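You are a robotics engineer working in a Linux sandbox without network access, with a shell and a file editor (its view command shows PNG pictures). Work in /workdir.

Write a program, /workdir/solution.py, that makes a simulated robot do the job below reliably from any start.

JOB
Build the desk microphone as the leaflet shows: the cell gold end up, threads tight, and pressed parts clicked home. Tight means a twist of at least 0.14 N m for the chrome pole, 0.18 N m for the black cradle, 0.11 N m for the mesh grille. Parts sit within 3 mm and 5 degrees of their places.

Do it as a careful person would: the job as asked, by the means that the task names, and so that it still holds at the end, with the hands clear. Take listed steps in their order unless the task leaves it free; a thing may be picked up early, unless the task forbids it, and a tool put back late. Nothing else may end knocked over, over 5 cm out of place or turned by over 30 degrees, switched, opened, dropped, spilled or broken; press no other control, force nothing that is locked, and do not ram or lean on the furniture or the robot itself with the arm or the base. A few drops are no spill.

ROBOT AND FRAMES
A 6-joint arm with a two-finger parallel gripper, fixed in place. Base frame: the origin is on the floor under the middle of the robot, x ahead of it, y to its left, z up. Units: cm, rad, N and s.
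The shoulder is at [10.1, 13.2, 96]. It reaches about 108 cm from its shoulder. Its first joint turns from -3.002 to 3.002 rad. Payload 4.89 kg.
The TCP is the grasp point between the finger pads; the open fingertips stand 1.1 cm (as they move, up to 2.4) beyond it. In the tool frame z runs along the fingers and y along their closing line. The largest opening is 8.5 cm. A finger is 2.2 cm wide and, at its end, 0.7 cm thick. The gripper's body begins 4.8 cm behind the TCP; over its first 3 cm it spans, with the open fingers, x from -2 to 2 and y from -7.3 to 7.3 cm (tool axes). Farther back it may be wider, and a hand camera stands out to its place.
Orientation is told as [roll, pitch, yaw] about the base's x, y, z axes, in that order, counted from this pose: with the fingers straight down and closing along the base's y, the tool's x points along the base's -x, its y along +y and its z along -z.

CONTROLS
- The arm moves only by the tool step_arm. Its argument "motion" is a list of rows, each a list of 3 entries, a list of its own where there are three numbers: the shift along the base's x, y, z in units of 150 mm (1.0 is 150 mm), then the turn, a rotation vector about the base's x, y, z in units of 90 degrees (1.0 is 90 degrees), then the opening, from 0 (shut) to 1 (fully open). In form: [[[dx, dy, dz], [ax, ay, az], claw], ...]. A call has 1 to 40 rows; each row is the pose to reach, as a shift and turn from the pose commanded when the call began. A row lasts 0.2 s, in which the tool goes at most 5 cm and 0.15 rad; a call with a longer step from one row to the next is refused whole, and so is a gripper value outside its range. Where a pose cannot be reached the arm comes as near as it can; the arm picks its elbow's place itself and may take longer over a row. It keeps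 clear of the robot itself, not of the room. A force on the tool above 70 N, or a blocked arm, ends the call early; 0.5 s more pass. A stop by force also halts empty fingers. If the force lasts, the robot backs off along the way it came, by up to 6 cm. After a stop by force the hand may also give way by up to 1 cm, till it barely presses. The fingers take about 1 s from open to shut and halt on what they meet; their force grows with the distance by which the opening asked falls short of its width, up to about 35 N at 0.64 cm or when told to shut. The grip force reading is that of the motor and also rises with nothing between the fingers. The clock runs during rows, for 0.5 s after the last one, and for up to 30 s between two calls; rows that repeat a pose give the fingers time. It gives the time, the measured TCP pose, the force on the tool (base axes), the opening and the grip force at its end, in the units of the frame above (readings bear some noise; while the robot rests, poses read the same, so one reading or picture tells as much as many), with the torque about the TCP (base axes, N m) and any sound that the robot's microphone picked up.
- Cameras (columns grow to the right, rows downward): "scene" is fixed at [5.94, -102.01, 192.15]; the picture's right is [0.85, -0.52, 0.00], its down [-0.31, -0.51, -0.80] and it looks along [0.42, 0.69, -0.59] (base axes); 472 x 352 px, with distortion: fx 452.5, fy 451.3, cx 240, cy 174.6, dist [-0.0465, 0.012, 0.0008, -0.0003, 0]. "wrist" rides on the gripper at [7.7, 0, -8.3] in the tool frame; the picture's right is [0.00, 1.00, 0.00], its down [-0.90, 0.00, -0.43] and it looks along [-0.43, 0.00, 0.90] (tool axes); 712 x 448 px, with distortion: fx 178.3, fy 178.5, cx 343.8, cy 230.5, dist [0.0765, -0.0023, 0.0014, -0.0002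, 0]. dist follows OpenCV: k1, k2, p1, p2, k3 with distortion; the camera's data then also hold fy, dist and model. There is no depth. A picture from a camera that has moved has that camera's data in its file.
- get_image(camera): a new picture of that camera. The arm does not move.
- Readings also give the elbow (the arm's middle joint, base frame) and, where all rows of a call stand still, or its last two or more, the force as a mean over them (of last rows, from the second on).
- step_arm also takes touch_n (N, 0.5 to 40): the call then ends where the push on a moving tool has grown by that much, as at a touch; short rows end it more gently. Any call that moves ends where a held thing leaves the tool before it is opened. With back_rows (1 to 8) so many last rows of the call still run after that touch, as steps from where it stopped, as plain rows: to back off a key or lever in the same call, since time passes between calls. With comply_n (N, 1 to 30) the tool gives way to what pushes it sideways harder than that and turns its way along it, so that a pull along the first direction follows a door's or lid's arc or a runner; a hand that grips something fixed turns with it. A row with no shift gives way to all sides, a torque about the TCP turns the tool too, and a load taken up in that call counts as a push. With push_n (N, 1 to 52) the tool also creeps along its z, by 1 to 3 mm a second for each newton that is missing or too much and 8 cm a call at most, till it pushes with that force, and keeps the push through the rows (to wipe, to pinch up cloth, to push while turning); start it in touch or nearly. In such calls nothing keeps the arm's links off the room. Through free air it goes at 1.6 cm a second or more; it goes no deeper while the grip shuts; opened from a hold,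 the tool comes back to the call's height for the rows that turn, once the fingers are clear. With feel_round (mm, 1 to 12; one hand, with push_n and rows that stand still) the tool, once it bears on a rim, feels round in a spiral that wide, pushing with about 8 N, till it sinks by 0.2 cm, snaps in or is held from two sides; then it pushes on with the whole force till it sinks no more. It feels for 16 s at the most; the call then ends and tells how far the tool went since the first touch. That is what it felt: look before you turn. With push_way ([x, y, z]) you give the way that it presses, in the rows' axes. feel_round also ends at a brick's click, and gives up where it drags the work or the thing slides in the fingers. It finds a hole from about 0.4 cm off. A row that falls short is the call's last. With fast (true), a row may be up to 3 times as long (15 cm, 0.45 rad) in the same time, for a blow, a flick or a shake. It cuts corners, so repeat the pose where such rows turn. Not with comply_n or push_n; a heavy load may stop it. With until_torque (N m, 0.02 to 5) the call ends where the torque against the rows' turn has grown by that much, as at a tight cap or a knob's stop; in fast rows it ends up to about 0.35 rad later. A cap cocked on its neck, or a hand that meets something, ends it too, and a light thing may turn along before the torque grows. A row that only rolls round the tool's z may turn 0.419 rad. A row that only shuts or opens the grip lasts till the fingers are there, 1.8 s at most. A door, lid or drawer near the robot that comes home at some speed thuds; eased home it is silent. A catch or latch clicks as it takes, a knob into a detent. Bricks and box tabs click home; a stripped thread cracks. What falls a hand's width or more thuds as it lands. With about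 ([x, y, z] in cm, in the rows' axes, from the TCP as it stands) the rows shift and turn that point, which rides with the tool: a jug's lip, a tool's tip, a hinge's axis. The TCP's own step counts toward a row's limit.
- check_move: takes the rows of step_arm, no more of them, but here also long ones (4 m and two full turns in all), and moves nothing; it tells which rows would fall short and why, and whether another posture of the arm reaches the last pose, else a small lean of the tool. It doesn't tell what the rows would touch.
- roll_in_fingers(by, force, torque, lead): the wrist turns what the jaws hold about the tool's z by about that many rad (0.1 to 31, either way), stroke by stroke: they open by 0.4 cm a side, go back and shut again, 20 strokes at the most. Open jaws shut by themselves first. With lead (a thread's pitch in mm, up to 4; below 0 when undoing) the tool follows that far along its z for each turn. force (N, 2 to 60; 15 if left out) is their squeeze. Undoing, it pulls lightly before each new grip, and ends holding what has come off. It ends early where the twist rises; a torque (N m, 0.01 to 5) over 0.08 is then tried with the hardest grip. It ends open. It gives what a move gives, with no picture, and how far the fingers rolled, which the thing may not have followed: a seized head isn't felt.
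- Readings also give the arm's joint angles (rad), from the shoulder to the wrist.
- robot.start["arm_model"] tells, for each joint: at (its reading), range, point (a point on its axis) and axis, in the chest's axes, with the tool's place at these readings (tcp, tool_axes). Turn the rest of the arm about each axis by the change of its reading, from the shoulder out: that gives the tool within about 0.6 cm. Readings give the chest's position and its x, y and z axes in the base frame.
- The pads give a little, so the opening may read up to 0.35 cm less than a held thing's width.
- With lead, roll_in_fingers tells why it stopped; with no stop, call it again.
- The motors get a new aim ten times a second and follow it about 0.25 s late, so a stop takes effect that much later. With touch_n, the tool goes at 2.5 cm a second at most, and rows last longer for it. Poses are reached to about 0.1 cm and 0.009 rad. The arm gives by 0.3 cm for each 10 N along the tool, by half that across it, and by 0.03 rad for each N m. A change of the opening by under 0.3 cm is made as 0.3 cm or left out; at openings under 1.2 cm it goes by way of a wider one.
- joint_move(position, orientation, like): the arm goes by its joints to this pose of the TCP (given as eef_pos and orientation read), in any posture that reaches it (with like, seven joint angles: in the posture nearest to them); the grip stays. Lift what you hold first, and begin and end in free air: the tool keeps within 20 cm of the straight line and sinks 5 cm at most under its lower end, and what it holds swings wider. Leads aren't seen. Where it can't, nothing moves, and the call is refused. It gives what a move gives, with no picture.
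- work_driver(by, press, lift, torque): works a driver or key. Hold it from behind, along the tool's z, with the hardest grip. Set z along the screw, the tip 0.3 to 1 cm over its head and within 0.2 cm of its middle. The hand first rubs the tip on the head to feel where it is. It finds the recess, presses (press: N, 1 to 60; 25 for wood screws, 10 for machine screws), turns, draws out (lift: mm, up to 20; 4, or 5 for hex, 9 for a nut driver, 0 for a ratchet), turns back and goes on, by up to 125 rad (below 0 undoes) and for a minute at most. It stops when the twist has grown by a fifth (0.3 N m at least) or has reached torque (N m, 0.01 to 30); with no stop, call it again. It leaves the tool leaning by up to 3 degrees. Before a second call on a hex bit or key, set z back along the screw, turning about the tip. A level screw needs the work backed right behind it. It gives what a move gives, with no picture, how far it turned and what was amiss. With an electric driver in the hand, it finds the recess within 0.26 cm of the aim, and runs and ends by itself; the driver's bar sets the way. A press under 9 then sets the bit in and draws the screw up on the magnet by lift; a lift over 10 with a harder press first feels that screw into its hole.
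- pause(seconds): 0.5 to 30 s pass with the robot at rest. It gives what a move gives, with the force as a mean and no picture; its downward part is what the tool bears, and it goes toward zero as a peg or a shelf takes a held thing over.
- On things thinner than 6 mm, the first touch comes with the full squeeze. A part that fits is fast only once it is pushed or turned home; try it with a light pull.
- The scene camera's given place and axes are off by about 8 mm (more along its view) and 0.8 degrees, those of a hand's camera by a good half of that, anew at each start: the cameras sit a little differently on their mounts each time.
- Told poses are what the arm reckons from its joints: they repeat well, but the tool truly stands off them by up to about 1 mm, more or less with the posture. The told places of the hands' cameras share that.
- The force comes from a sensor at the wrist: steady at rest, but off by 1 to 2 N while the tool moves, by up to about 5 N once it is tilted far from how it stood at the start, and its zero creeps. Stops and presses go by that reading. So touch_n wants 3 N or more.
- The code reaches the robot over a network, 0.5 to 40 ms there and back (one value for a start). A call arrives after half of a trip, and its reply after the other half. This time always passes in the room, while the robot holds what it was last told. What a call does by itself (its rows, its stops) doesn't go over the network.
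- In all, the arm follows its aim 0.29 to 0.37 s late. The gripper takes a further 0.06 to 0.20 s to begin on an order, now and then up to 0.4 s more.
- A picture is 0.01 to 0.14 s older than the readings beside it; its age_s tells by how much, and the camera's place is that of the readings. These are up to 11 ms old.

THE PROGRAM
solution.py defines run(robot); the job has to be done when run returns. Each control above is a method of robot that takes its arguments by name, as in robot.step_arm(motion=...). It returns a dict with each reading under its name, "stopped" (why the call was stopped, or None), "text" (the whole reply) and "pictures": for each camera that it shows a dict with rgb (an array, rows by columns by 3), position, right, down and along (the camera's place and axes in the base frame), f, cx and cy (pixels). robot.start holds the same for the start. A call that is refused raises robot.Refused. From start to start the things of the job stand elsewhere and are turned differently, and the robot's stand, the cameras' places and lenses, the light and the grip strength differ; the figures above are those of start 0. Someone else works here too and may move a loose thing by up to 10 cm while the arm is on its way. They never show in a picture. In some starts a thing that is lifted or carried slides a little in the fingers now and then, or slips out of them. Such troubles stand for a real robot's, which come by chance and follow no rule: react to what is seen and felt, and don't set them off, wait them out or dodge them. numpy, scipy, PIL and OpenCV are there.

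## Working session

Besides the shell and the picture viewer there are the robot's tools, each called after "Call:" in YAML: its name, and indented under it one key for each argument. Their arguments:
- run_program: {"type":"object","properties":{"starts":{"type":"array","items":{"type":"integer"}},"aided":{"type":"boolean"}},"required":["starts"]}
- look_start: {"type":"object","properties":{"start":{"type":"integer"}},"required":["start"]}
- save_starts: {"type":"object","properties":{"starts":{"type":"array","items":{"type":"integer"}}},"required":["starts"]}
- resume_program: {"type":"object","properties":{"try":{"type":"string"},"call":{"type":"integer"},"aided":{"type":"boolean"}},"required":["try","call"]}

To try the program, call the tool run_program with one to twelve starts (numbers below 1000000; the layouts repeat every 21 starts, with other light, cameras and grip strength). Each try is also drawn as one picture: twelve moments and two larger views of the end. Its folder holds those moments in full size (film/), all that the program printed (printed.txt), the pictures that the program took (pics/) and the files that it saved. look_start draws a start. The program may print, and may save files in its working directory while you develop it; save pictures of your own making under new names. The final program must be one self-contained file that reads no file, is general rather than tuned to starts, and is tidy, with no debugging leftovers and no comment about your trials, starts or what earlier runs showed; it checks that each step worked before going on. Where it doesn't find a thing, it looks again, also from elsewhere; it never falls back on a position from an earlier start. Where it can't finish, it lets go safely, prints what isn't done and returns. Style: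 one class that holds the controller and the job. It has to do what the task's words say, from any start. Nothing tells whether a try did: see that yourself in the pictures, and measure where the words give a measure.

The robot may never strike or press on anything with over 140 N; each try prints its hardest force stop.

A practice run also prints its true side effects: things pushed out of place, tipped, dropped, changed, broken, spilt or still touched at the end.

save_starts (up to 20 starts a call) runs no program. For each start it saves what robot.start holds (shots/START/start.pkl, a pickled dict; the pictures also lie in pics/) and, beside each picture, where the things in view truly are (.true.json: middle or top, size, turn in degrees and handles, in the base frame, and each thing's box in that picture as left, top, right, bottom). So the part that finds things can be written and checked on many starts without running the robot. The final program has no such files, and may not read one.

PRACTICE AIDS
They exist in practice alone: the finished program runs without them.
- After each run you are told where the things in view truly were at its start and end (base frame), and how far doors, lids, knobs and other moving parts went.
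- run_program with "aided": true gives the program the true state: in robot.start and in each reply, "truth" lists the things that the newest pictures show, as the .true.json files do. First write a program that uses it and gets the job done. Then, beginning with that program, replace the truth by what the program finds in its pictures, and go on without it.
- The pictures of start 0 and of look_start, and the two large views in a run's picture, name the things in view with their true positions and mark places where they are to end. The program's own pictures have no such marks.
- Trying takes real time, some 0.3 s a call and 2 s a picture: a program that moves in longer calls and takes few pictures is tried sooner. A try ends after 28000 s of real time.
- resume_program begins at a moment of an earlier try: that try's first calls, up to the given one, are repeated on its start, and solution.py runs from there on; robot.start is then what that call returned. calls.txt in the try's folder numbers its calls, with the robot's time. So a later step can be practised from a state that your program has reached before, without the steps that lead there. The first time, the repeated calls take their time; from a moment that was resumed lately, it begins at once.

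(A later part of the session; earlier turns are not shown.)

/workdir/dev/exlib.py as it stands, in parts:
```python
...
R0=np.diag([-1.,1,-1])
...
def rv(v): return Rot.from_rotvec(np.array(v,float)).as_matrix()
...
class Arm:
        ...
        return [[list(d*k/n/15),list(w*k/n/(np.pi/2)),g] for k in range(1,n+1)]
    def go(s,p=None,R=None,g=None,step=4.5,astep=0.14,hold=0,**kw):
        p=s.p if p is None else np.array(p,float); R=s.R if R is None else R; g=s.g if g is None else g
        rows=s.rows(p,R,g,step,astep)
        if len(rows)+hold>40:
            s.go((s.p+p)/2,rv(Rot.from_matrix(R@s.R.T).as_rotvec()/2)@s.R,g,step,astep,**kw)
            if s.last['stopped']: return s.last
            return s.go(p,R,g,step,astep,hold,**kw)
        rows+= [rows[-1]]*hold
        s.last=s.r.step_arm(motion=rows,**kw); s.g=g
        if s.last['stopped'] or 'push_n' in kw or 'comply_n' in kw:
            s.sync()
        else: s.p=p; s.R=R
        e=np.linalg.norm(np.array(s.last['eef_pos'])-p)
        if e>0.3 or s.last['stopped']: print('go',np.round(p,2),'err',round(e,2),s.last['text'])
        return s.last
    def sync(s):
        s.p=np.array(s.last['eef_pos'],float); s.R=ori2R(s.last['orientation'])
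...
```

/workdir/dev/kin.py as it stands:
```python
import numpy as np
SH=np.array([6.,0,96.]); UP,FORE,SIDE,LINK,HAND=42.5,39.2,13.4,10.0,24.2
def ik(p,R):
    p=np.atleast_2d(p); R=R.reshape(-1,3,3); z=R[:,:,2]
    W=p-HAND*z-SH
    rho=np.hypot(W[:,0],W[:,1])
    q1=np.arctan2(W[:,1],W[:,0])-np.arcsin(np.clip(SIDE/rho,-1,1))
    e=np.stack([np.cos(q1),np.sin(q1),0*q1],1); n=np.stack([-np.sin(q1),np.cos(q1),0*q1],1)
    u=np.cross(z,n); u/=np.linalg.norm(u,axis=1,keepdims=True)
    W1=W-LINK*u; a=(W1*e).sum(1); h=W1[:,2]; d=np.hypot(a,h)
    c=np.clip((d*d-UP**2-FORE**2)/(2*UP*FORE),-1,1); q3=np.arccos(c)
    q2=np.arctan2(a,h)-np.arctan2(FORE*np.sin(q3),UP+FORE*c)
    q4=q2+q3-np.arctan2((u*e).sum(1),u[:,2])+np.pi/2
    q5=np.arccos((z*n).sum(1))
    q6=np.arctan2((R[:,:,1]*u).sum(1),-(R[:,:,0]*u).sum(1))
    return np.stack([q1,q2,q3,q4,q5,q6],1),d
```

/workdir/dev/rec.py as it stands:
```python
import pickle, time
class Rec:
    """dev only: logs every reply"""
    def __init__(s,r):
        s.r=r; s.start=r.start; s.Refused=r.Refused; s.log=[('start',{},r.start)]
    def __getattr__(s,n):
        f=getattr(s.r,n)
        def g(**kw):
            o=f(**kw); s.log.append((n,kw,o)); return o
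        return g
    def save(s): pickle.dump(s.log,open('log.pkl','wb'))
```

View /workdir/pics/a.png

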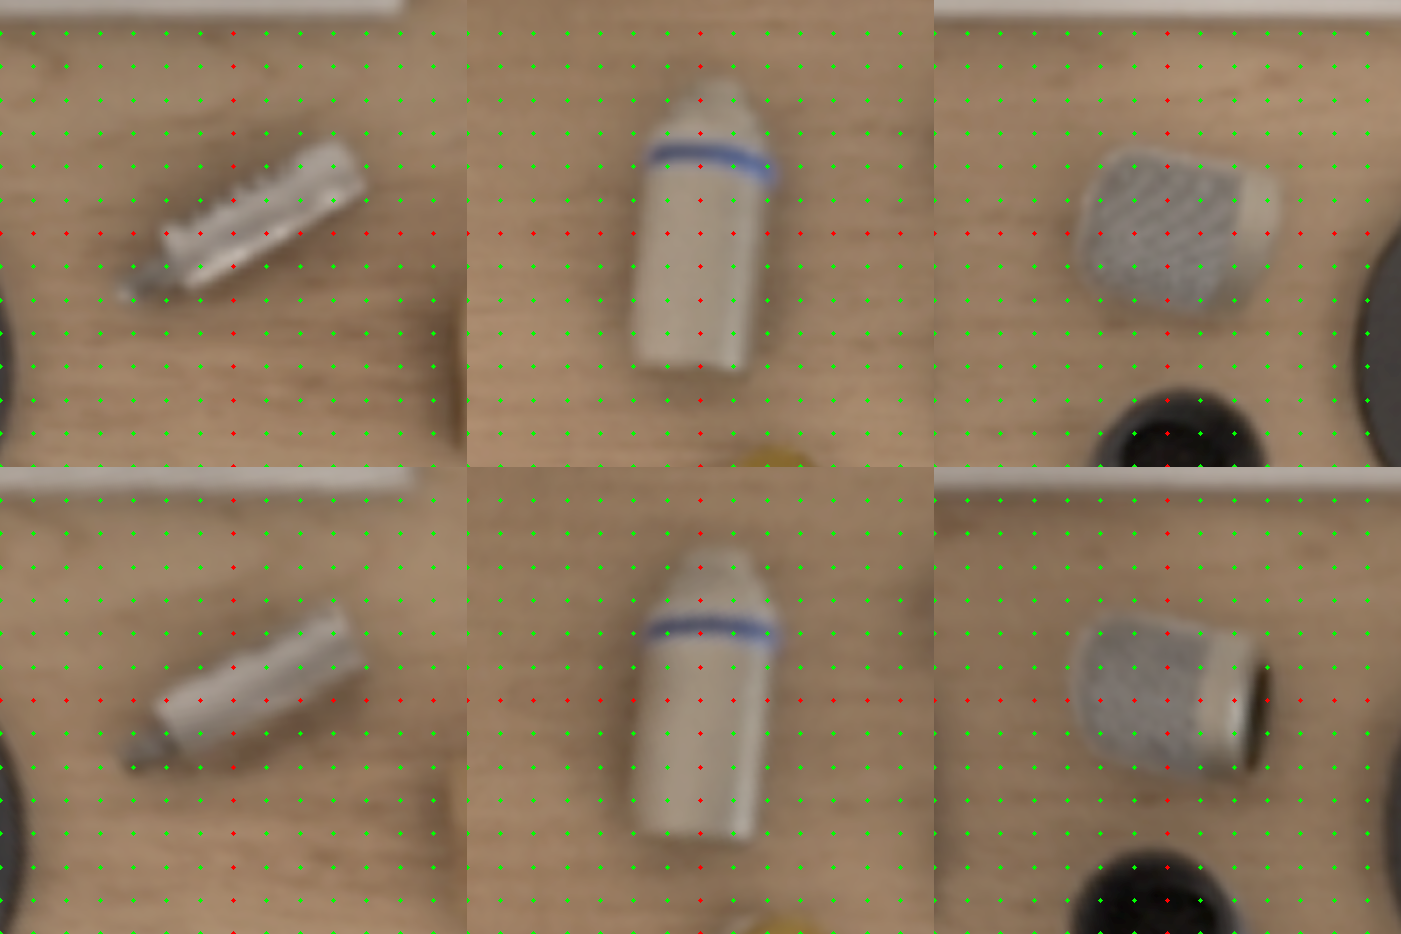

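```bash
cd /workdir; cat >> dev/exlib.py <<'E'
def tip(w): return 1.1+np.sqrt(5.75**2-(3.7-(8.5-w)/2)**2)-4.4
def down(yaw=0,pitch=0): return rv([0,0,np.radians(yaw)])@rv([0,-np.radians(pitch),0])@R0
def frame(x,z): return np.stack([x,np.cross(z,x),z],1)
UPV=np.array([0,0,1.])
def say(tag,r,full=False):
    if full: print(tag,r['text']); return
    extra={k:v for k,v in r.items() if k not in('eef_pos','orientation','contact_force','wrist_torque','opening','grip_force','joint angles','elbow','chest position','chest axes','pictures','text','truth','time_s','joints allow a turn about the tool\'s z of') and v is not None}
    print(tag,'t%.0f'%r['time_s'],r['eef_pos'],'F',r['contact_force'],'T',r['wrist_torque'],'w',r['opening'],r['grip_force'],extra)
def grip(a,w):
    a.g=min(1,w/8.5); a.last=a.r.step_arm(motion=[[[0,0,0],[0,0,0],a.g]]); return a.last
def tru(a,*names,cam='wrist'):
    r=a.r.get_image(camera=cam)
    for t in r.get('truth',[]):
        if any(n in t['name'] for n in names): print('   ',t['name'],t['centre'],'yaw',t['yaw'],'tilt',t['tilt'],t['foot_top_z'],{k:v for k,v in t.items() if k not in('name','centre','yaw','tilt','foot_top_z','size')})
    return r
E
cat > dev/p1.py <<'E'
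def run(robot):
    robot=Rec(robot); a=Arm(robot)
    try:
        c=np.array([82.6,2.0,80]); d=np.array([np.cos(np.radians(119)),np.sin(np.radians(119)),0]); s=np.sqrt(.5)
        R=frame(-s*d+s*UPV,-s*d-s*UPV); p=c+1.2*d+2.72*UPV
        a.go([76,8,105],down(60),3.8/8.5)
        a.go(p+8*UPV,R); tru(a,'pole')
        say('down',a.go(p,touch_n=5))
        say('grip',grip(a,0),True); tru(a,'pole')
        say('lift',a.go(p+10*UPV))
        a.go([72.4,0,92],down(0,45)); tru(a,'pole')
        a.go([72.4,0,86])
        say('set',a.go([72.4,0,84.5],step=0.15,touch_n=3),True)
        say('open',grip(a,5)); tru(a,'pole')
        a.go(a.p+[-4,0,6])
        a.go([74,0,93],down(0)); tru(a,'pole')
    finally: robot.save()
E
cat dev/exlib.py dev/kin.py dev/rec.py dev/p1.py > solution.py
```

```text
(no output)
```

Call:
run_program:
  starts: [3]
  aided: true

```text
start 3: the program ran to its end; ended at 23 s after 16 calls; force stops 0; side effects: none; picture: runs/010_start3/film.png
truly, at the start (base frame, cm): round stand base middle [78.6, 15.8, 81.7], turned -97.0 degrees; red damping ring middle [88.4, -8.4, 80.4], turned 175.0 degrees; green cell middle [71.6, 2.9, 82.5], turned -18.0 degrees; chrome pole middle [82.6, 2.0, 81.1], turned 119.0 degrees; black cradle middle [74.5, 29.2, 82.1], turned 121.0 degrees; microphone barrel middle [79.4, 39.2, 81.9], turned 174.0 degrees; gold topped capsule middle [71.5, 37.0, 81.5], turned -89.0 degrees; mesh grille middle [82.0, 29.1, 82.1], turned 114.0 degrees; pop shield middle [78.5, -17.4, 92.1], turned 1.0 degrees
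truly, at the end (base frame, cm): round stand base middle [78.6, 15.8, 81.7], turned -97.0 degrees; red damping ring middle [88.4, -8.4, 80.4], turned 175.0 degrees; green cell middle [70.8, 5.9, 80.7], turned 15.0 degrees; chrome pole middle [73.9, 0.1, 83.9], turned 179.0 degrees; black cradle middle [74.5, 29.2, 82.1], turned 121.0 degrees; microphone barrel middle [79.4, 39.2, 81.9], turned 174.0 degrees; gold topped capsule middle [71.5, 37.0, 81.5], turned -89.0 degrees; mesh grille middle [82.0, 29.1, 82.1], turned 114.0 degrees; pop shield middle [78.5, -17.4, 92.1], turned 1.0 degrees; oak parts block middle [78.4, -12.2, 81.1], turned -89.0 degrees; pencil middle [97.3, -8.4, 88.9], turned -29.0 degrees; pen middle [97.6, -11.5, 87.5], turned 29.0 degrees; marker pen middle [100.3, -8.3, 87.1], turned 17.0 degrees; pen pot middle [100.1, -10.0, 84.9], turned -90.0 degrees; pen middle [99.9, -12.8, 87.5], turned 91.0 degrees; pen middle [102.5, -8.6, 87.5], turned -152.0 degrees
truly, parts that move: top sideboard drawer slides from 0 (shut) to 308 (open) mm: 0 at the start, 0 to 0 on the way, 0 at the end
    chrome pole [82.6, 2.0, 81.1] yaw 119.0 tilt 90 [80.0, 82.2] {}
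down t9 [82.02, 3.05, 82.74] F [1.9, 1.4, -0.5] T [-0.21, 0.11, -0.17] w 3.84 0.1 {}
grip time_s: 10.4
eef_pos: [82.01, 3.06, 82.73]
orientation: [0.004, 0.789, 2.082]
contact_force: [2.1, 1.6, -0.5]
mean force: [2.05, 1.7, -0.3]
wrist_torque: [-0.23, 0.16, -0.22]
opening: 2.21
grip_force: 34.9
joint angles: [0.068, 0.855, 0.0, 1.51, 2.768, 2.269, -2.161]
elbow: [38.0, 2.9, 123.9]
joints allow a turn about the tool's z of: [5.061, -0.873]
chest position: [0.01, 0.01, 96.01]
chest axes: [[1.0, 0.0, 0.0], [0.0, 1.0, 0.0], [0.0, 0.0, 1.0]]
    chrome pole [82.6, 2.0, 81.1] yaw -151.0 tilt 90 [80.0, 82.2] {}
lift t12 [81.99, 3.0, 92.72] F [2.2, 1.4, -1.9] T [-0.21, 0.13, -0.22] w 2.21 34.4 {}
    chrome pole [74.0, 0.1, 90.7] yaw 179.0 tilt 0 [86.7, 94.6] {}
go [72.4  0.  84.5] err 0.75 time_s: 18.7
eef_pos: [72.35, 0.02, 85.25]
orientation: [-0.003, -0.783, 0.005]
contact_force: [0.6, -0.2, -0.2]
wrist_torque: [0.03, 0.02, 0.07]
opening: 2.21
grip_force: 34.9
joint angles: [-0.276, 0.599, 0.0, 2.115, 3.478, 1.377, -0.201]
elbow: [29.18, -5.8, 131.09]
joints allow a turn about the tool's z of: [3.142, -2.793]
chest position: [0.01, 0.01, 96.01]
chest axes: [[1.0, 0.0, 0.0], [0.0, 1.0, 0.0], [0.0, 0.0, 1.0]]
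stopped in row 7: the force on the tool changed by as much as was asked; the commanded pose now lies on the row's line, as far along as the tool got
set time_s: 18.7
eef_pos: [72.35, 0.02, 85.25]
orientation: [-0.003, -0.783, 0.005]
contact_force: [0.6, -0.2, -0.2]
wrist_torque: [0.03, 0.02, 0.07]
opening: 2.21
grip_force: 34.9
joint angles: [-0.276, 0.599, 0.0, 2.115, 3.478, 1.377, -0.201]
elbow: [29.18, -5.8, 131.09]
joints allow a turn about the tool's z of: [3.142, -2.793]
chest position: [0.01, 0.01, 96.01]
chest axes: [[1.0, 0.0, 0.0], [0.0, 1.0, 0.0], [0.0, 0.0, 1.0]]
stopped in row 7: the force on the tool changed by as much as was asked; the commanded pose now lies on the row's line, as far along as the tool got
open t20 [72.35, 0.02, 85.25] F [0.4, 0.0, -0.2] T [0.02, 0.01, 0.06] w 5.0 0.0 {'mean force': [0.53, -0.06, -0.24]}
    chrome pole [73.9, 0.1, 83.9] yaw 179.0 tilt 0 [80.0, 87.9] {}
    chrome pole [73.9, 0.1, 83.9] yaw 179.0 tilt 0 [80.0, 87.9] {}
```

```bash
cd /workdir; cat > dev/p1.py <<'E'
def run(robot):
    robot=Rec(robot); a=Arm(robot)
    try:
        c=np.array([82.6,2.0,80]); d=np.array([np.cos(np.radians(119)),np.sin(np.radians(119)),0]); s=np.sqrt(.5)
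        R=frame(-s*d+s*UPV,-s*d-s*UPV); p=c+1.2*d+2.72*UPV
        a.go([76,8,105],down(60),3.8/8.5)
        a.go(p+8*UPV,R)
        a.go(p,touch_n=5)
        grip(a,0)
        a.go(p+10*UPV)
        a.go([83,2,92],down(0,45))
        a.go([83,2,86])
        a.go([83,2,84.5],step=0.15,touch_n=3)
        grip(a,5)
        a.go(a.p+[-4,0,6])
        a.go([84.55,2.05,93],down(80)); tru(a,'pole')
        a.go([84.55,2.05,85.5])
        say('g1',grip(a,0)); grip(a,3.6); tru(a,'pole')
        a.go(R=down(0))
        say('g2',grip(a,0)); tru(a,'pole')
        say('lift',a.go(a.p+[0,0,6]))
        a.go([78.6,15.8,91.5]); 
        say('hover',a.go([78.6,15.8,89.4])); tru(a,'pole','base')
        say('touch',a.go([78.6,15.8,86],step=0.1,touch_n=4),True); tru(a,'pole','base')
    finally: robot.save()
E
cat dev/exlib.py dev/kin.py dev/rec.py dev/p1.py > solution.py
```

```text
(no output)
```

Call:
run_program:
  starts: [3]
  aided: true

```text
start 3: the program ran to its end; ended at 38 s after 25 calls; force stops 0; side effects: mk pole is still touched; picture: runs/011_start3/film.png
truly, at the start (base frame, cm): round stand base middle [78.6, 15.8, 81.7], turned -97.0 degrees; red damping ring middle [88.4, -8.4, 80.4], turned 175.0 degrees; green cell middle [71.6, 2.9, 82.5], turned -18.0 degrees; chrome pole middle [82.6, 2.0, 81.1], turned 119.0 degrees; black cradle middle [74.5, 29.2, 82.1], turned 121.0 degrees; microphone barrel middle [79.4, 39.2, 81.9], turned 174.0 degrees; gold topped capsule middle [71.5, 37.0, 81.5], turned -89.0 degrees; mesh grille middle [82.0, 29.1, 82.1], turned 114.0 degrees; pop shield middle [78.5, -17.4, 92.1], turned 1.0 degrees
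truly, at the end (base frame, cm): round stand base middle [78.6, 15.8, 81.7], turned -96.0 degrees; red damping ring middle [88.4, -8.4, 80.4], turned 175.0 degrees; green cell middle [71.6, 2.9, 82.5], turned -18.0 degrees; chrome pole middle [78.6, 15.8, 86.8], turned 179.0 degrees; black cradle middle [74.5, 29.2, 82.1], turned 121.0 degrees; microphone barrel middle [79.4, 39.2, 81.9], turned 174.0 degrees; gold topped capsule middle [71.5, 37.0, 81.5], turned -89.0 degrees; mesh grille middle [82.0, 29.1, 82.1], turned 114.0 degrees; pop shield middle [78.5, -17.4, 92.1], turned 1.0 degrees; leaflet middle [99.2, 18.0, 93.3], turned -90.0 degrees; top sideboard drawer middle [82.2, 2.0, 63.0], slid to 0.0 (shut 0.0, open 30.8); oak parts block middle [78.4, -12.2, 81.1], turned -89.0 degrees; pencil middle [97.3, -8.4, 88.9], turned -29.0 degrees; marker pen middle [100.3, -8.3, 87.1], turned 17.0 degrees; pen middle [97.6, -11.5, 87.5], turned 29.0 degrees; pen pot middle [100.1, -10.0, 84.9], turned -90.0 degrees
truly, parts that move: top sideboard drawer slides from 0 (shut) to 308 (open) mm: 0 at the start, 0 to 0 on the way, 0 at the end

grip_force: 34.6
joint angles: [-0.19, 0.742, 0.0, 1.787, 3.306, 1.436, -0.138]
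elbow: [34.29, -4.81, 127.4]
joints allow a turn about the tool's z of: [3.142, -2.793]
chest position: [0.01, 0.01, 96.01]
chest axes: [[1.0, 0.0, 0.0], [0.0, 1.0, 0.0], [0.0, 0.0, 1.0]]
stopped in row 8: the force on the tool changed by as much as was asked; the commanded pose now lies on the row's line, as far along as the tool got
    chrome pole [84.6, 2.1, 83.9] yaw 179.0 tilt 0 [80.0, 87.9] {}
g1 t27 [84.48, 2.0, 85.48] F [0.2, -0.2, 0.1] T [0.02, -0.01, 0.01] w 2.18 34.9 {'mean force': [0.27, -0.16, 0.01]}
    chrome pole [84.5, 2.1, 83.9] yaw 179.0 tilt 0 [80.0, 87.9] {}
g2 t32 [84.49, 2.0, 85.51] F [0.1, 0.0, -0.3] T [-0.02, 0.0, 0.0] w 2.21 34.8 {'mean force': [0.1, 0.11, -0.25]}
    chrome pole [84.5, 2.1, 84.0] yaw 179.0 tilt 0 [80.0, 87.9] {}
lift t33 [84.47, 2.02, 91.44] F [-0.2, 0.1, -1.8] T [0.0, -0.04, 0.0] w 2.21 35.1 {}
hover t35 [78.55, 15.79, 89.4] F [-0.1, -0.1, -1.3] T [0.02, -0.03, -0.01] w 2.21 35.1 {}
    round stand base [78.6, 15.8, 81.7] yaw -97.0 tilt 0 [80.0, 83.4] {}
    chrome pole [78.5, 15.8, 87.8] yaw 179.0 tilt 0 [83.9, 91.8] {}
go [78.6 15.8 86. ] err 2.31 time_s: 38.5
eef_pos: [78.62, 15.79, 88.31]
orientation: [0.0, 0.003, -0.004]
contact_force: [1.0, 0.0, -0.7]
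wrist_torque: [-0.01, -0.03, 0.03]
opening: 2.21
grip_force: 34.4
joint angles: [0.033, 0.7, 0.0, 1.292, 1.988, 1.571, 0.037]
elbow: [33.29, 1.59, 128.5]
joints allow a turn about the tool's z of: [2.967, -2.967]
chest position: [0.01, 0.01, 96.01]
chest axes: [[1.0, 0.0, -0.0001], [0.0, 1.0, 0.0], [0.0001, 0.0, 1.0]]
stopped in row 13: the force on the tool changed by as much as was asked; the commanded pose now lies on the row's line, as far along as the tool got
touch time_s: 38.5
eef_pos: [78.62, 15.79, 88.31]
orientation: [0.0, 0.003, -0.004]
contact_force: [1.0, 0.0, -0.7]
wrist_torque: [-0.01, -0.03, 0.03]
opening: 2.21
grip_force: 34.4
joint angles: [0.033, 0.7, 0.0, 1.292, 1.988, 1.571, 0.037]
elbow: [33.29, 1.59, 128.5]
joints allow a turn about the tool's z of: [2.967, -2.967]
chest position: [0.01, 0.01, 96.01]
chest axes: [[1.0, 0.0, -0.0001], [0.0, 1.0, 0.0], [0.0001, 0.0, 1.0]]
stopped in row 13: the force on the tool changed by as much as was asked; the commanded pose now lies on the row's line, as far along as the tool got
    round stand base [78.6, 15.8, 81.7] yaw -96.0 tilt 0 [80.0, 83.4] {}
    chrome pole [78.6, 15.8, 86.8] yaw 179.0 tilt 0 [82.8, 90.7] {}
```

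```bash
cd /workdir; tail -5 runs/011_start3/calls.txt | cut -c1-200; python - <<'E'
import re
s=open('/workdir/dev/exlib.py').read()
s=s.replace("if e>0.3 or s.last['stopped']: print('go',np.round(p,2),'err',round(e,2),s.last['text'])","if e>0.3 and not s.last['stopped'] and 'push_n' not in kw: print('go',np.round(p,2),'err',round(e,2))")
s=s.replace("""    if full: print(tag,r['text']); return
""","""    known=('time_s','eef_pos','orientation','contact_force','wrist_torque','opening','grip_force','joint','elbow','chest')
    txt=' | '.join(l for l in r['text'].split('\\n') if not l.startswith(known))
    print(tag,'t%.0f'%r['time_s'],r['eef_pos'],r['orientation'],'F',r['contact_force'],'T',r['wrist_torque'],'w',r['opening'],r['grip_force'],txt); return
""")
open('/workdir/dev/exlib.py','w').write(s)
E
cat > dev/p2.py <<'E'
def run(robot):
    robot=Rec(robot); a=Arm(robot); a.g=0
    try:
        say('push',a.go(hold=6,push_n=8)); tru(a,'pole','base')
        for k in range(2):
            say('turn',a.go(R=rv([0,0,-1.2])@a.R,astep=0.2,push_n=8,until_torque=0.2)); tru(a,'pole','base')
        grip(a,3.4); tru(a,'pole')
        a.go(R=down(0))
        for k in range(2):
            r=robot.roll_in_fingers(by=20,force=20,torque=0.2,lead=1.5); say('roll',r); print({k:v for k,v in r.items() if k not in('text','truth')}.keys()); tru(a,'pole','base')
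    finally: robot.save()
E
cat dev/exlib.py dev/kin.py dev/rec.py dev/p2.py > solution.py
```

```text
21 34.6 s step_arm
22 35.4 s step_arm
23 35.4 s get_image
24 38.5 s step_arm
25 38.5 s get_image
```

Call:
resume_program:
  try: "011_start3"
  call: 24
  aided: true

```text
start 3: the program ran to its end; ended at 146 s after 13 calls; force stops 0; side effects: none; picture: runs/012_start3/film.png
truly, at the start (base frame, cm): round stand base middle [78.6, 15.8, 81.7], turned -97.0 degrees; red damping ring middle [88.4, -8.4, 80.4], turned 175.0 degrees; green cell middle [71.6, 2.9, 82.5], turned -18.0 degrees; chrome pole middle [82.6, 2.0, 81.1], turned 119.0 degrees; black cradle middle [74.5, 29.2, 82.1], turned 121.0 degrees; microphone barrel middle [79.4, 39.2, 81.9], turned 174.0 degrees; gold topped capsule middle [71.5, 37.0, 81.5], turned -89.0 degrees; mesh grille middle [82.0, 29.1, 82.1], turned 114.0 degrees; pop shield middle [78.5, -17.4, 92.1], turned 1.0 degrees
truly, at the end (base frame, cm): round stand base middle [78.6, 15.8, 81.7], turned -96.0 degrees; red damping ring middle [88.4, -8.4, 80.4], turned 175.0 degrees; green cell middle [71.6, 2.9, 82.5], turned -18.0 degrees; chrome pole middle [78.6, 15.8, 86.2], turned -173.0 degrees; black cradle middle [74.5, 29.2, 82.1], turned 121.0 degrees; microphone barrel middle [79.4, 39.2, 81.9], turned 174.0 degrees; gold topped capsule middle [71.5, 37.0, 81.5], turned -89.0 degrees; mesh grille middle [82.0, 29.1, 82.1], turned 114.0 degrees; pop shield middle [78.5, -17.4, 92.1], turned 1.0 degrees; leaflet middle [99.2, 18.0, 93.3], turned -90.0 degrees; top sideboard drawer middle [82.2, 2.0, 63.0], slid to 0.0 (shut 0.0, open 30.8); oak parts block middle [78.4,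 -12.2, 81.1], turned -89.0 degrees; pencil middle [97.3, -8.4, 88.9], turned -29.0 degrees; marker pen middle [100.3, -8.3, 87.1], turned 17.0 degrees; pen middle [97.6, -11.5, 87.5], turned 29.0 degrees; pen pot middle [100.1, -10.0, 84.9], turned -90.0 degrees
truly, parts that move: top sideboard drawer slides from 0 (shut) to 308 (open) mm: 0 at the start, 0 to 0 on the way, 0 at the end
push t40 [78.6, 15.78, 88.32] [0.0, 0.0, -0.004] F [0.9, 1.4, 7.4] T [0.0, 0.06, 0.01] w 2.21 35.6 mean force: [0.92, 1.24, 6.37]
    round stand base [78.6, 15.8, 81.7] yaw -96.0 tilt 0 [80.0, 83.4] {}
    chrome pole [78.6, 15.8, 86.8] yaw 179.0 tilt 0 [82.8, 90.7] {}
turn t42 [78.61, 15.8, 88.29] [0.002, 0.0, -1.197] F [1.4, 1.4, 7.4] T [0.01, 0.13, 0.04] w 2.21 34.6 
    round stand base [78.6, 15.8, 81.7] yaw -96.0 tilt 0 [80.0, 83.4] {}
    chrome pole [78.6, 15.8, 86.7] yaw 111.0 tilt 0 [82.8, 90.7] {}
turn t44 [78.66, 15.82, 88.25] [0.002, 0.003, -2.398] F [1.6, 1.7, 5.3] T [-0.04, 0.02, 0.03] w 2.21 34.6 
    round stand base [78.6, 15.8, 81.7] yaw -96.0 tilt 0 [80.0, 83.4] {}
    chrome pole [78.6, 15.8, 86.7] yaw 42.0 tilt 0 [82.8, 90.7] {}
    chrome pole [78.6, 15.8, 86.7] yaw 42.0 tilt 0 [82.8, 90.7] {}
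go [78.66 15.82 88.25] err 0.32
roll t112 [78.6, 15.81, 87.55] [0.007, -0.012, -2.625] F [-0.1, 0.3, -0.1] T [-0.04, 0.0, 0.02] w 3.26 0.0 mean force: [-0.23, 0.19, -0.28] | fingers rolled: 18.326 | strokes: 7
dict_keys(['stopped', 'time_s', 'eef_pos', 'orientation', 'contact_force', 'mean force', 'wrist_torque', 'opening', 'grip_force', 'joint angles', 'elbow', 'chest position', 'chest axes', 'fingers rolled', 'strokes', 'pictures'])
    round stand base [78.6, 15.8, 81.7] yaw -96.0 tilt 0 [80.0, 83.4] {}
    chrome pole [78.6, 15.8, 86.3] yaw 71.0 tilt 0 [82.3, 90.2] {}
roll t146 [78.68, 15.83, 87.48] [-0.005, -0.002, 0.283] F [0.0, 0.3, -0.1] T [-0.04, -0.02, 0.01] w 3.37 0.0 mean force: [-0.11, -0.11, -0.13] | fingers rolled: 4.014 | strokes: 4 | stopped: the twist at the wrist rose to the torque asked for
dict_keys(['stopped', 'time_s', 'eef_pos', 'orientation', 'contact_force', 'mean force', 'wrist_torque', 'opening', 'grip_force', 'joint angles', 'elbow', 'chest position', 'chest axes', 'fingers rolled', 'strokes', 'pictures'])
    round stand base [78.6, 15.8, 81.7] yaw -96.0 tilt 0 [80.0, 83.4] {}
    chrome pole [78.6, 15.8, 86.2] yaw -173.0 tilt 0 [82.2, 90.1] {}
```

```bash
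cd /workdir; tail -2 runs/012_start3/calls.txt; cat > dev/p2.py <<'E'
def run(robot):
    robot=Rec(robot); a=Arm(robot)
    try:
        a.go(a.p+[0,0,8]); a.go([84,2,98],down(0,-15),4.8/8.5)
        a.go([89,-8.4,90]); a.go([89,-8.4,82.7],touch_n=5); say('g',grip(a,0)); tru(a,'ring')
        say('lift',a.go(a.p+[0,0,12])); a.go([79.2,15.8,94.5]); tru(a,'ring','pole')
        say('touch',a.go([79.2,15.8,90.3],step=0.15,touch_n=4)); tru(a,'ring','pole')
        grip(a,4.4); say('up',a.go(a.p+[0,0,6])); tru(a,'ring','pole')
        a.go([74.5,29.2,96],down(90),6.2/8.5); a.go([74.5,29.2,84],touch_n=5); say('g',grip(a,0)); grip(a,6.2)
        a.go(a.p+[0,0,4]); a.go(R=down(0)); a.go([74.5,29.2,84],touch_n=5); say('g',grip(a,0)); tru(a,'cradle')
        say('lift',a.go(a.p+[0,0,12])); a.go([78.6,15.8,96]); a.go([78.6,15.8,94.6]); tru(a,'cradle')
        say('touch',a.go([78.6,15.8,92],step=0.1,touch_n=4)); tru(a,'ring','pole','cradle')
        for k in range(3):
            r=robot.roll_in_fingers(by=20,force=20,torque=0.25,lead=1.5); say('roll',r); tru(a,'ring','pole','cradle','base')
            if r['stopped']: break
    finally: robot.save()
E
cat dev/exlib.py dev/kin.py dev/rec.py dev/p2.py > solution.py
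```

```text
36 145.9 s roll_in_fingers
37 145.9 s get_image
```

Call:
resume_program:
  try: "012_start3"
  call: 36
  aided: true

```text
start 3: the program ran to its end; ended at 320 s after 33 calls; force stops 0; side effects: pens pencil5 was pushed out of place; picture: runs/013_start3/film.png
truly, at the start (base frame, cm): round stand base middle [78.6, 15.8, 81.7], turned -97.0 degrees; red damping ring middle [88.4, -8.4, 80.4], turned 175.0 degrees; green cell middle [71.6, 2.9, 82.5], turned -18.0 degrees; chrome pole middle [82.6, 2.0, 81.1], turned 119.0 degrees; black cradle middle [74.5, 29.2, 82.1], turned 121.0 degrees; microphone barrel middle [79.4, 39.2, 81.9], turned 174.0 degrees; gold topped capsule middle [71.5, 37.0, 81.5], turned -89.0 degrees; mesh grille middle [82.0, 29.1, 82.1], turned 114.0 degrees; pop shield middle [78.5, -17.4, 92.1], turned 1.0 degrees
truly, at the end (base frame, cm): round stand base middle [78.5, 15.8, 81.7], turned -110.0 degrees; red damping ring middle [88.2, -8.5, 80.4], turned 175.0 degrees; green cell middle [71.6, 2.9, 82.5], turned -18.0 degrees; chrome pole middle [78.5, 15.8, 86.2], turned 166.0 degrees; black cradle middle [78.5, 15.8, 91.2], turned -35.0 degrees; microphone barrel middle [79.4, 39.2, 81.9], turned 174.0 degrees; gold topped capsule middle [71.5, 37.0, 81.5], turned -89.0 degrees; mesh grille middle [82.0, 29.1, 82.1], turned 114.0 degrees; pop shield middle [78.5, -17.4, 92.1], turned 1.0 degrees; leaflet middle [99.2, 18.0, 93.3], turned -90.0 degrees; oak parts block middle [78.4, -12.2, 81.1], turned -89.0 degrees; pencil middle [101.0, -8.3, 87.6], turned -158.0 degrees; pen middle [97.6, -11.5, 87.4], turned 30.0 degrees; top sideboard drawer middle [82.2, 2.0, 63.0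], slid to 0.0 (shut 0.0, open 30.8); pen middle [102.5, -8.7, 87.5], turned -157.0 degrees; pen pot middle [100.1, -10.0, 84.9], turned -90.0 degrees
truly, parts that move: top sideboard drawer slides from 0 (shut) to 308 (open) mm: 0 at the start, 0 to 0 on the way, 0 at the end
n row 16: the force on the tool changed by as much as was asked; the commanded pose now lies on the row's line, as far along as the tool got
    red damping ring [88.2, -8.5, 80.4] yaw 175.0 tilt 0 [80.0, 80.9] {}
    chrome pole [78.6, 15.8, 86.2] yaw -173.0 tilt 0 [82.2, 90.1] {}
up t167 [79.15, 15.75, 98.56] [-0.005, 0.258, -0.005] F [-0.5, 0.0, -0.5] T [-0.03, -0.02, -0.03] w 4.45 0.1 
    red damping ring [88.2, -8.5, 80.4] yaw 175.0 tilt 0 [80.0, 80.9] {}
    chrome pole [78.6, 15.8, 86.2] yaw -173.0 tilt 0 [82.2, 90.1] {}
g t178 [74.49, 29.35, 84.0] [0.0, 0.002, 1.573] F [0.0, 0.2, 0.2] T [-0.01, 0.01, 0.01] w 4.79 33.9 mean force: [-0.04, 0.06, 0.18]
g t187 [74.48, 29.35, 84.01] [-0.003, 0.001, 0.0] F [-0.2, 0.4, 0.0] T [-0.06, -0.06, 0.0] w 4.79 34.2 mean force: [-0.28, 0.26, 0.14]
    black cradle [74.5, 29.4, 82.1] yaw 121.0 tilt 0 [80.0, 84.2] {}
lift t188 [74.42, 29.33, 95.96] [-0.003, 0.001, 0.0] F [-0.3, 0.2, -0.8] T [-0.01, -0.07, 0.01] w 4.76 33.1 
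    black cradle [78.4, 16.0, 92.7] yaw 132.0 tilt 0 [90.6, 94.8] {}
touch t193 [78.65, 15.87, 94.01] [0.0, 0.0, 0.0] F [0.3, -0.4, 0.5] T [-0.05, -0.05, 0.04] w 4.69 31.0 stopped in row 10: the force on the tool changed by as much as was asked; the commanded pose now lies on the row's line, as far along as the tool got
    red damping ring [88.2, -8.5, 80.4] yaw 175.0 tilt 0 [80.0, 80.9] {}
    chrome pole [78.6, 15.8, 86.2] yaw -173.0 tilt 0 [82.2, 90.1] {}
    black cradle [78.5, 15.9, 92.1] yaw 132.0 tilt 0 [90.0, 94.2] {}
roll t259 [78.58, 15.77, 93.73] [0.008, -0.012, -2.62] F [-0.5, 0.3, -0.4] T [-0.03, -0.08, 0.01] w 6.97 0.0 mean force: [-0.45, 0.26, -0.42] | fingers rolled: 18.326 | strokes: 7
    round stand base [78.6, 15.8, 81.7] yaw -96.0 tilt 0 [80.0, 83.4] {}
    red damping ring [88.2, -8.5, 80.4] yaw 175.0 tilt 0 [80.0, 80.9] {}
    chrome pole [78.6, 15.8, 86.2] yaw -173.0 tilt 0 [82.2, 90.1] {}
    black cradle [78.6, 15.8, 91.4] yaw 165.0 tilt 0 [89.3, 93.5] {}
roll t320 [78.68, 15.84, 93.6] [-0.016, 0.007, 0.183] F [-0.7, 0.5, -0.2] T [-0.07, -0.12, 0.0] w 6.83 0.0 mean force: [-0.62, 0.36, -0.34] | fingers rolled: 9.46 | strokes: 6 | stopped: the twist at the wrist rose to the torque asked for
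    round stand base [78.5, 15.8, 81.7] yaw -110.0 tilt 0 [80.0, 83.4] {}
    red damping ring [88.2, -8.5, 80.4] yaw 175.0 tilt 0 [80.0, 80.9] {}
    chrome pole [78.5, 15.8, 86.2] yaw 166.0 tilt 0 [82.2, 90.1] {}
    black cradle [78.5, 15.8, 91.2] yaw -35.0 tilt 0 [89.1, 93.3] {}
```

```bash
cd /workdir; python - <<'E'
s=open('/workdir/dev/exlib.py').read()
s=s.replace("""        rows=s.rows(p,R,g,step,astep)
""","""        if free and np.linalg.norm(p-s.p)>3: s.sync()
        rows=s.rows(p,R,g,step,astep)
""").replace("hold=0,**kw):","hold=0,free=True,**kw):").replace("return s.go(p,R,g,step,astep,hold,**kw)","return s.go(p,R,g,step,astep,hold,free,**kw)")
s=s.replace("; return\n    extra",".replace('the force on the tool changed by as much as was asked; the commanded pose now lies on the row\\'s line, as far along as the tool got','touch')); return\n    extra").replace("txt).replace","txt.replace")
open('/workdir/dev/exlib.py','w').write(s)
E
cat > dev/p2.py <<'E'
def run(robot):
    robot=Rec(robot); a=Arm(robot)
    try:
        a.go(a.p+[0,0,8]); a.go([84,2,98],down(0,12),4.8/8.5)
        a.go([87.9,-8.4,90]); a.go([87.9,-8.4,82.65],touch_n=5); say('g',grip(a,0)); tru(a,'ring')
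        say('lift',a.go(a.p+[0,0,12])); a.go([78.1,15.8,94.5]); tru(a,'ring')
        say('touch',a.go([78.1,15.8,90.3],step=0.15,touch_n=4,free=False)); tru(a,'ring')
        grip(a,4.4); say('up',a.go(a.p+[0,0,6])); tru(a,'ring')
        a.go([74.5,29.2,96],down(90),6.2/8.5); a.go([74.5,29.2,84],touch_n=5); say('g',grip(a,0)); grip(a,6.2)
        a.go(a.p+[0,0,4]); a.go(R=down(0)); a.go([74.5,29.2,84],touch_n=5); say('g',grip(a,0)); tru(a,'cradle')
        say('lift',a.go(a.p+[0,0,12])); a.go([78.6,15.8,96]); a.go([78.6,15.8,94.6]); tru(a,'cradle')
        say('touch',a.go([78.6,15.8,92],step=0.1,touch_n=4)); tru(a,'ring','cradle')
        say('push',a.go(hold=6,push_n=8)); tru(a,'cradle')
        for k in range(14):
            r=a.go(R=down(-150),astep=0.3,push_n=15,until_torque=0.27); say('turn',r); tru(a,'cradle','base')
            grip(a,6.0); a.go([78.6,15.8,a.p[2]],down(0),astep=0.4,step=9); 
            if r['stopped']: break
            grip(a,0)
        tru(a,'cradle','base','pole','ring')
    finally: robot.save()
E
cat dev/exlib.py dev/kin.py dev/rec.py dev/p2.py > solution.py
```

```text
(no output)
```

Call:
resume_program:
  try: "012_start3"
  call: 36
  aided: true

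```text
start 3: the program ran to its end; ended at 302 s after 102 calls; force stops 0; side effects: mk damper is still touched; mk cradle is still touched; picture: runs/014_start3/film.png
truly, at the start (base frame, cm): round stand base middle [78.6, 15.8, 81.7], turned -97.0 degrees; red damping ring middle [88.4, -8.4, 80.4], turned 175.0 degrees; green cell middle [71.6, 2.9, 82.5], turned -18.0 degrees; chrome pole middle [82.6, 2.0, 81.1], turned 119.0 degrees; black cradle middle [74.5, 29.2, 82.1], turned 121.0 degrees; microphone barrel middle [79.4, 39.2, 81.9], turned 174.0 degrees; gold topped capsule middle [71.5, 37.0, 81.5], turned -89.0 degrees; mesh grille middle [82.0, 29.1, 82.1], turned 114.0 degrees; pop shield middle [78.5, -17.4, 92.1], turned 1.0 degrees
truly, at the end (base frame, cm): round stand base middle [78.4, 15.9, 81.7], turned -103.0 degrees; red damping ring middle [78.4, 15.8, 88.8], turned 124.0 degrees; green cell middle [71.6, 2.9, 82.5], turned -18.0 degrees; chrome pole middle [78.4, 15.9, 86.2], turned 180.0 degrees; black cradle middle [78.4, 15.9, 91.6], turned -46.0 degrees; microphone barrel middle [79.4, 39.2, 81.9], turned 174.0 degrees; gold topped capsule middle [71.5, 37.0, 81.5], turned -89.0 degrees; mesh grille middle [82.0, 29.1, 82.1], turned 114.0 degrees; pop shield middle [78.5, -17.4, 92.1], turned 1.0 degrees; leaflet middle [99.2, 18.0, 93.3], turned -90.0 degrees; oak parts block middle [78.4, -12.2, 81.1], turned -89.0 degrees; top sideboard drawer middle [82.2, 2.0, 63.0], slid to 0.0 (shut 0.0, open 30.8); pencil middle [97.3, -8.4, 88.9], turned -29.0 degrees; pen middle [97.6, -11.5, 87.5], turned 29.0 degrees; pen pot middle [100.1, -10.0, 84.9], turned -90.0 degrees; pen middle [99.9, -12.8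, 87.5], turned 91.0 degrees
truly, parts that move: top sideboard drawer slides from 0 (shut) to 308 (open) mm: 0 at the start, 0 to 0 on the way, 0 at the end
9.44] err 0.54
turn t244 [78.58, 15.7, 89.3] [0.0, 0.0, -2.618] F [11.4, -9.2, 16.2] T [-0.04, 0.32, 0.09] w 6.26 20.9 
    round stand base [78.3, 15.5, 81.7] yaw -101.0 tilt 0 [80.0, 83.4] {}
    black cradle [78.3, 15.6, 91.5] yaw 165.0 tilt 0 [89.4, 93.6] {}
go [78.6 15.8 89.3] err 0.56
turn t251 [78.59, 15.72, 89.28] [0.0, 0.002, -2.623] F [11.8, -9.6, 15.4] T [0.05, 0.41, 0.09] w 6.26 20.8 
    round stand base [78.3, 15.6, 81.7] yaw -101.0 tilt 0 [80.0, 83.4] {}
    black cradle [78.3, 15.6, 91.5] yaw 165.0 tilt 0 [89.4, 93.6] {}
turn t260 [78.53, 15.65, 89.22] [0.005, -0.003, -2.618] F [10.6, -1.4, 12.7] T [-0.2, 0.43, 0.04] w 6.32 19.6 
    round stand base [78.3, 15.6, 81.7] yaw -101.0 tilt 0 [80.0, 83.4] {}
    black cradle [78.3, 15.6, 91.5] yaw 166.0 tilt 0 [89.4, 93.6] {}
go [78.6  15.8  89.22] err 0.53
turn t268 [78.54, 15.71, 89.21] [0.004, 0.005, -2.616] F [5.5, -4.5, 13.6] T [-0.21, 0.09, 0.06] w 6.32 21.1 
    round stand base [78.3, 15.6, 81.7] yaw -101.0 tilt 0 [80.0, 83.4] {}
    black cradle [78.3, 15.6, 91.5] yaw 166.0 tilt 0 [89.4, 93.6] {}
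go [78.6  15.8  89.21] err 0.45
turn t275 [78.51, 15.74, 89.2] [-0.004, 0.0, -2.618] F [3.3, -6.0, 12.5] T [-0.18, 0.0, 0.07] w 6.32 21.3 
    round stand base [78.3, 15.7, 81.7] yaw -102.0 tilt 0 [80.0, 83.4] {}
    black cradle [78.3, 15.7, 91.5] yaw 166.0 tilt 0 [89.4, 93.6] {}
go [78.6 15.8 89.2] err 0.41
turn t283 [78.56, 15.93, 89.19] [0.002, -0.002, -2.618] F [0.6, -1.7, 13.2] T [-0.37, 0.19, 0.06] w 6.32 21.3 
    round stand base [78.3, 15.9, 81.7] yaw -104.0 tilt 0 [80.0, 83.4] {}
    black cradle [78.3, 15.9, 91.5] yaw 166.0 tilt 0 [89.4, 93.6] {}
go [78.6  15.8  89.19] err 0.38
turn t290 [78.55, 15.93, 89.19] [-0.002, 0.0, -2.613] F [-0.7, 1.6, 14.5] T [-0.28, -0.02, 0.03] w 6.32 20.8 
    round stand base [78.3, 15.9, 81.7] yaw -104.0 tilt 0 [80.0, 83.4] {}
    black cradle [78.3, 15.9, 91.5] yaw 166.0 tilt 0 [89.4, 93.6] {}
go [78.6  15.8  89.19] err 0.34
turn t297 [78.52, 15.92, 89.21] [0.0, -0.003, -2.623] F [-1.2, 4.0, 13.3] T [-0.25, 0.25, 0.03] w 6.32 21.1 
    round stand base [78.4, 15.9, 81.7] yaw -104.0 tilt 0 [80.0, 83.4] {}
    black cradle [78.3, 15.9, 91.5] yaw 165.0 tilt 0 [89.4, 93.6] {}
    round stand base [78.4, 15.9, 81.7] yaw -103.0 tilt 0 [80.0, 83.4] {}
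    red damping ring [78.4, 15.8, 88.8] yaw 124.0 tilt 1 [88.3, 89.3] {}
    chrome pole [78.4, 15.9, 86.2] yaw 180.0 tilt 0 [82.2, 90.1] {}
    black cradle [78.4, 15.9, 91.6] yaw -46.0 tilt 0 [89.5, 93.7] {}
```

```bash
cd /workdir; head -42 runs/014_start3/printed.txt | cut -c1-200
```

```text
g t155 [87.88, -8.32, 82.71] [0.002, -0.213, 0.004] F [-0.2, 0.4, 0.8] T [-0.04, -0.04, 0.03] w 2.86 34.8 mean force: [-0.01, 0.27, 0.52]
    red damping ring [88.4, -8.3, 80.5] yaw 175.0 tilt 1 [80.0, 80.9] {}
lift t156 [87.87, -8.38, 94.62] [0.002, -0.213, -0.003] F [-0.4, 0.3, 0.1] T [-0.02, -0.06, 0.01] w 2.86 34.8 
    red damping ring [78.6, 15.8, 92.3] yaw 175.0 tilt 1 [91.8, 92.8] {}
touch t164 [78.1, 15.76, 90.9] [0.0, -0.206, 0.002] F [-0.2, 0.0, 0.5] T [0.0, -0.04, 0.03] w 3.16 35.1 stopped in row 27: touch
    red damping ring [78.6, 15.8, 88.7] yaw 175.0 tilt 1 [88.2, 89.2] {}
up t166 [78.1, 15.74, 96.91] [0.0, -0.208, 0.002] F [-0.5, 0.3, -0.4] T [-0.02, -0.08, 0.01] w 4.35 0.0 
    red damping ring [78.6, 15.8, 88.7] yaw 175.0 tilt 0 [88.2, 89.1] {}
g t176 [74.51, 29.14, 84.0] [-0.007, -0.002, 1.571] F [-0.1, 0.1, -0.2] T [-0.02, -0.02, 0.02] w 4.79 33.9 mean force: [-0.18, 0.15, -0.07]
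g t186 [74.52, 29.18, 83.94] [-0.002, 0.004, 0.002] F [0.2, -0.2, 0.2] T [0.02, 0.02, 0.03] w 4.79 34.3 mean force: [-0.08, 0.11, 0.19]
    black cradle [74.5, 29.2, 82.1] yaw 121.0 tilt 0 [80.0, 84.2] {}
lift t187 [74.51, 29.24, 95.99] [0.0, 0.0, 0.002] F [0.1, 0.4, -1.0] T [-0.05, 0.0, 0.02] w 4.79 34.1 
    black cradle [78.6, 15.9, 92.8] yaw 121.0 tilt 0 [90.7, 94.9] {}
touch t192 [78.6, 15.8, 93.64] [-0.002, 0.0, 0.002] F [0.0, 0.2, 0.0] T [-0.05, 0.03, 0.03] w 4.79 34.3 stopped in row 11: touch
    red damping ring [78.6, 15.8, 88.7] yaw 175.0 tilt 0 [88.2, 89.1] {}
    black cradle [78.6, 15.9, 91.8] yaw 121.0 tilt 0 [89.7, 93.9] {}
push t194 [78.6, 15.8, 93.64] [-0.002, -0.002, 0.002] F [-1.4, 0.3, 7.6] T [-0.07, 0.07, 0.02] w 4.79 34.4 mean force: [-1.22, 0.3, 7.16]
    black cradle [78.6, 15.8, 91.8] yaw 121.0 tilt 0 [89.7, 93.9] {}
turn t196 [78.64, 15.81, 93.57] [0.005, 0.005, -2.618] F [-0.2, 1.2, 15.0] T [0.09, 0.11, 0.04] w 4.79 33.8 
    round stand base [78.6, 15.9, 81.7] yaw -96.0 tilt 0 [80.0, 83.4] {}
    black cradle [78.6, 15.8, 91.7] yaw -29.0 tilt 0 [89.6, 93.8] {}
go [78.6  15.8  93.57] err 0.83
turn t204 [78.67, 15.84, 92.73] [-0.002, 0.0, -2.619] F [-0.5, 1.1, 14.6] T [-0.01, 0.11, 0.03] w 4.76 34.0 
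    round stand base [78.6, 15.9, 81.7] yaw -96.0 tilt 0 [80.0, 83.4] {}
    black cradle [78.6, 15.8, 91.7] yaw -179.0 tilt 0 [89.6, 93.8] {}
go [78.6  15.8  92.73] err 0.8
turn t212 [78.7, 15.85, 91.9] [0.0, -0.002, -2.616] F [4.4, 3.8, 14.5] T [-0.02, 0.2, 0.04] w 4.76 34.6 
    round stand base [78.6, 15.9, 81.7] yaw -96.0 tilt 0 [80.0, 83.4] {}
    black cradle [78.6, 15.8, 91.6] yaw 32.0 tilt 0 [89.5, 93.7] {}
go [78.6 15.8 91.9] err 0.93
turn t220 [78.84, 15.91, 91.01] [0.005, 0.005, -2.622] F [13.3, 6.9, 13.8] T [-0.04, 0.25, 0.06] w 4.73 34.8 
    round stand base [78.6, 15.8, 81.7] yaw -96.0 tilt 0 [80.0, 83.4] {}
    black cradle [78.6, 15.8, 91.6] yaw -118.0 tilt 0 [89.4, 93.7] {}
go [78.6  15.8  91.01] err 1.06
turn t228 [78.65, 15.58, 90.15] [0.0, -0.003, -2.615] F [16.2, 0.2, 15.6] T [-0.12, 0.55, 0.02] w 5.37 28.6 
    round stand base [78.3, 15.4, 81.8] yaw -100.0 tilt 1 [80.0, 83.5] {}
    black cradle [78.2, 15.4, 91.6] yaw 171.0 tilt 1 [89.5, 93.7] {}
go [78.6  15.8  90.15] err 0.85
turn t236 [78.61, 15.52, 89.44] [-0.002, -0.003, -2.618] F [13.8, -5.3, 13.4] T [0.01, 0.37, 0.07] w 6.05 22.0 
    round stand base [78.3, 15.4, 81.7] yaw -100.0 tilt 0 [80.0, 83.4] {}
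    black cradle [78.3, 15.4, 91.5] yaw 164.0 tilt 0 [89.4, 93.6] {}
go [78.6  15.8  89.44] err 0.54
```

```bash
cd /workdir; sed -n 58,70p runs/014_start3/calls.txt | tr '\n' ';'; python - <<'E'
s=open('/workdir/dev/exlib.py').read()
s=s.replace("a.last=a.r.step_arm(motion=[[[0,0,0],[0,0,0],a.g]]); return a.last","a.last=a.r.step_arm(motion=[[[0,0,0],[0,0,0],a.g]])\n    if w>0: a.sync()\n    return a.last")
open('/workdir/dev/exlib.py','w').write(s)
E
cat > dev/p2.py <<'E'
def run(robot):
    robot=Rec(robot); a=Arm(robot); a.g=0
    try:
        for k in range(3):
            r=a.last=robot.roll_in_fingers(by=31,force=20,torque=0.1,lead=1.5); say('roll',r); tru(a,'cradle','base')
            if r['stopped']: break
        a.sync(); a.g=r['opening']/8.5
        a.go([78.6,15.8,93.2],down(0),astep=0.4); say('g',grip(a,0))
        for k in range(8):
            say('t',a.go(R=rv([0,0,-0.1])@a.R,hold=2)); tru(a,'base')
        say('p',a.go(hold=8,push_n=25))
        for k in range(6):
            say('t',a.go(R=rv([0,0,-0.1])@a.R,hold=2,push_n=25)); tru(a,'base')
    finally: robot.save()
E
cat dev/exlib.py dev/kin.py dev/rec.py dev/p2.py > solution.py
```

```text
58 185.5 s step_arm;59 185.5 s get_image;60 186.7 s step_arm;61 188.2 s step_arm;62 189.0 s step_arm;63 189.0 s get_image;64 191.8 s step_arm;65 191.8 s get_image;66 193.8 s step_arm;67 193.8 s get_image;68 196.2 s step_arm;69 196.2 s get_image;70 197.7 s step_arm;
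```

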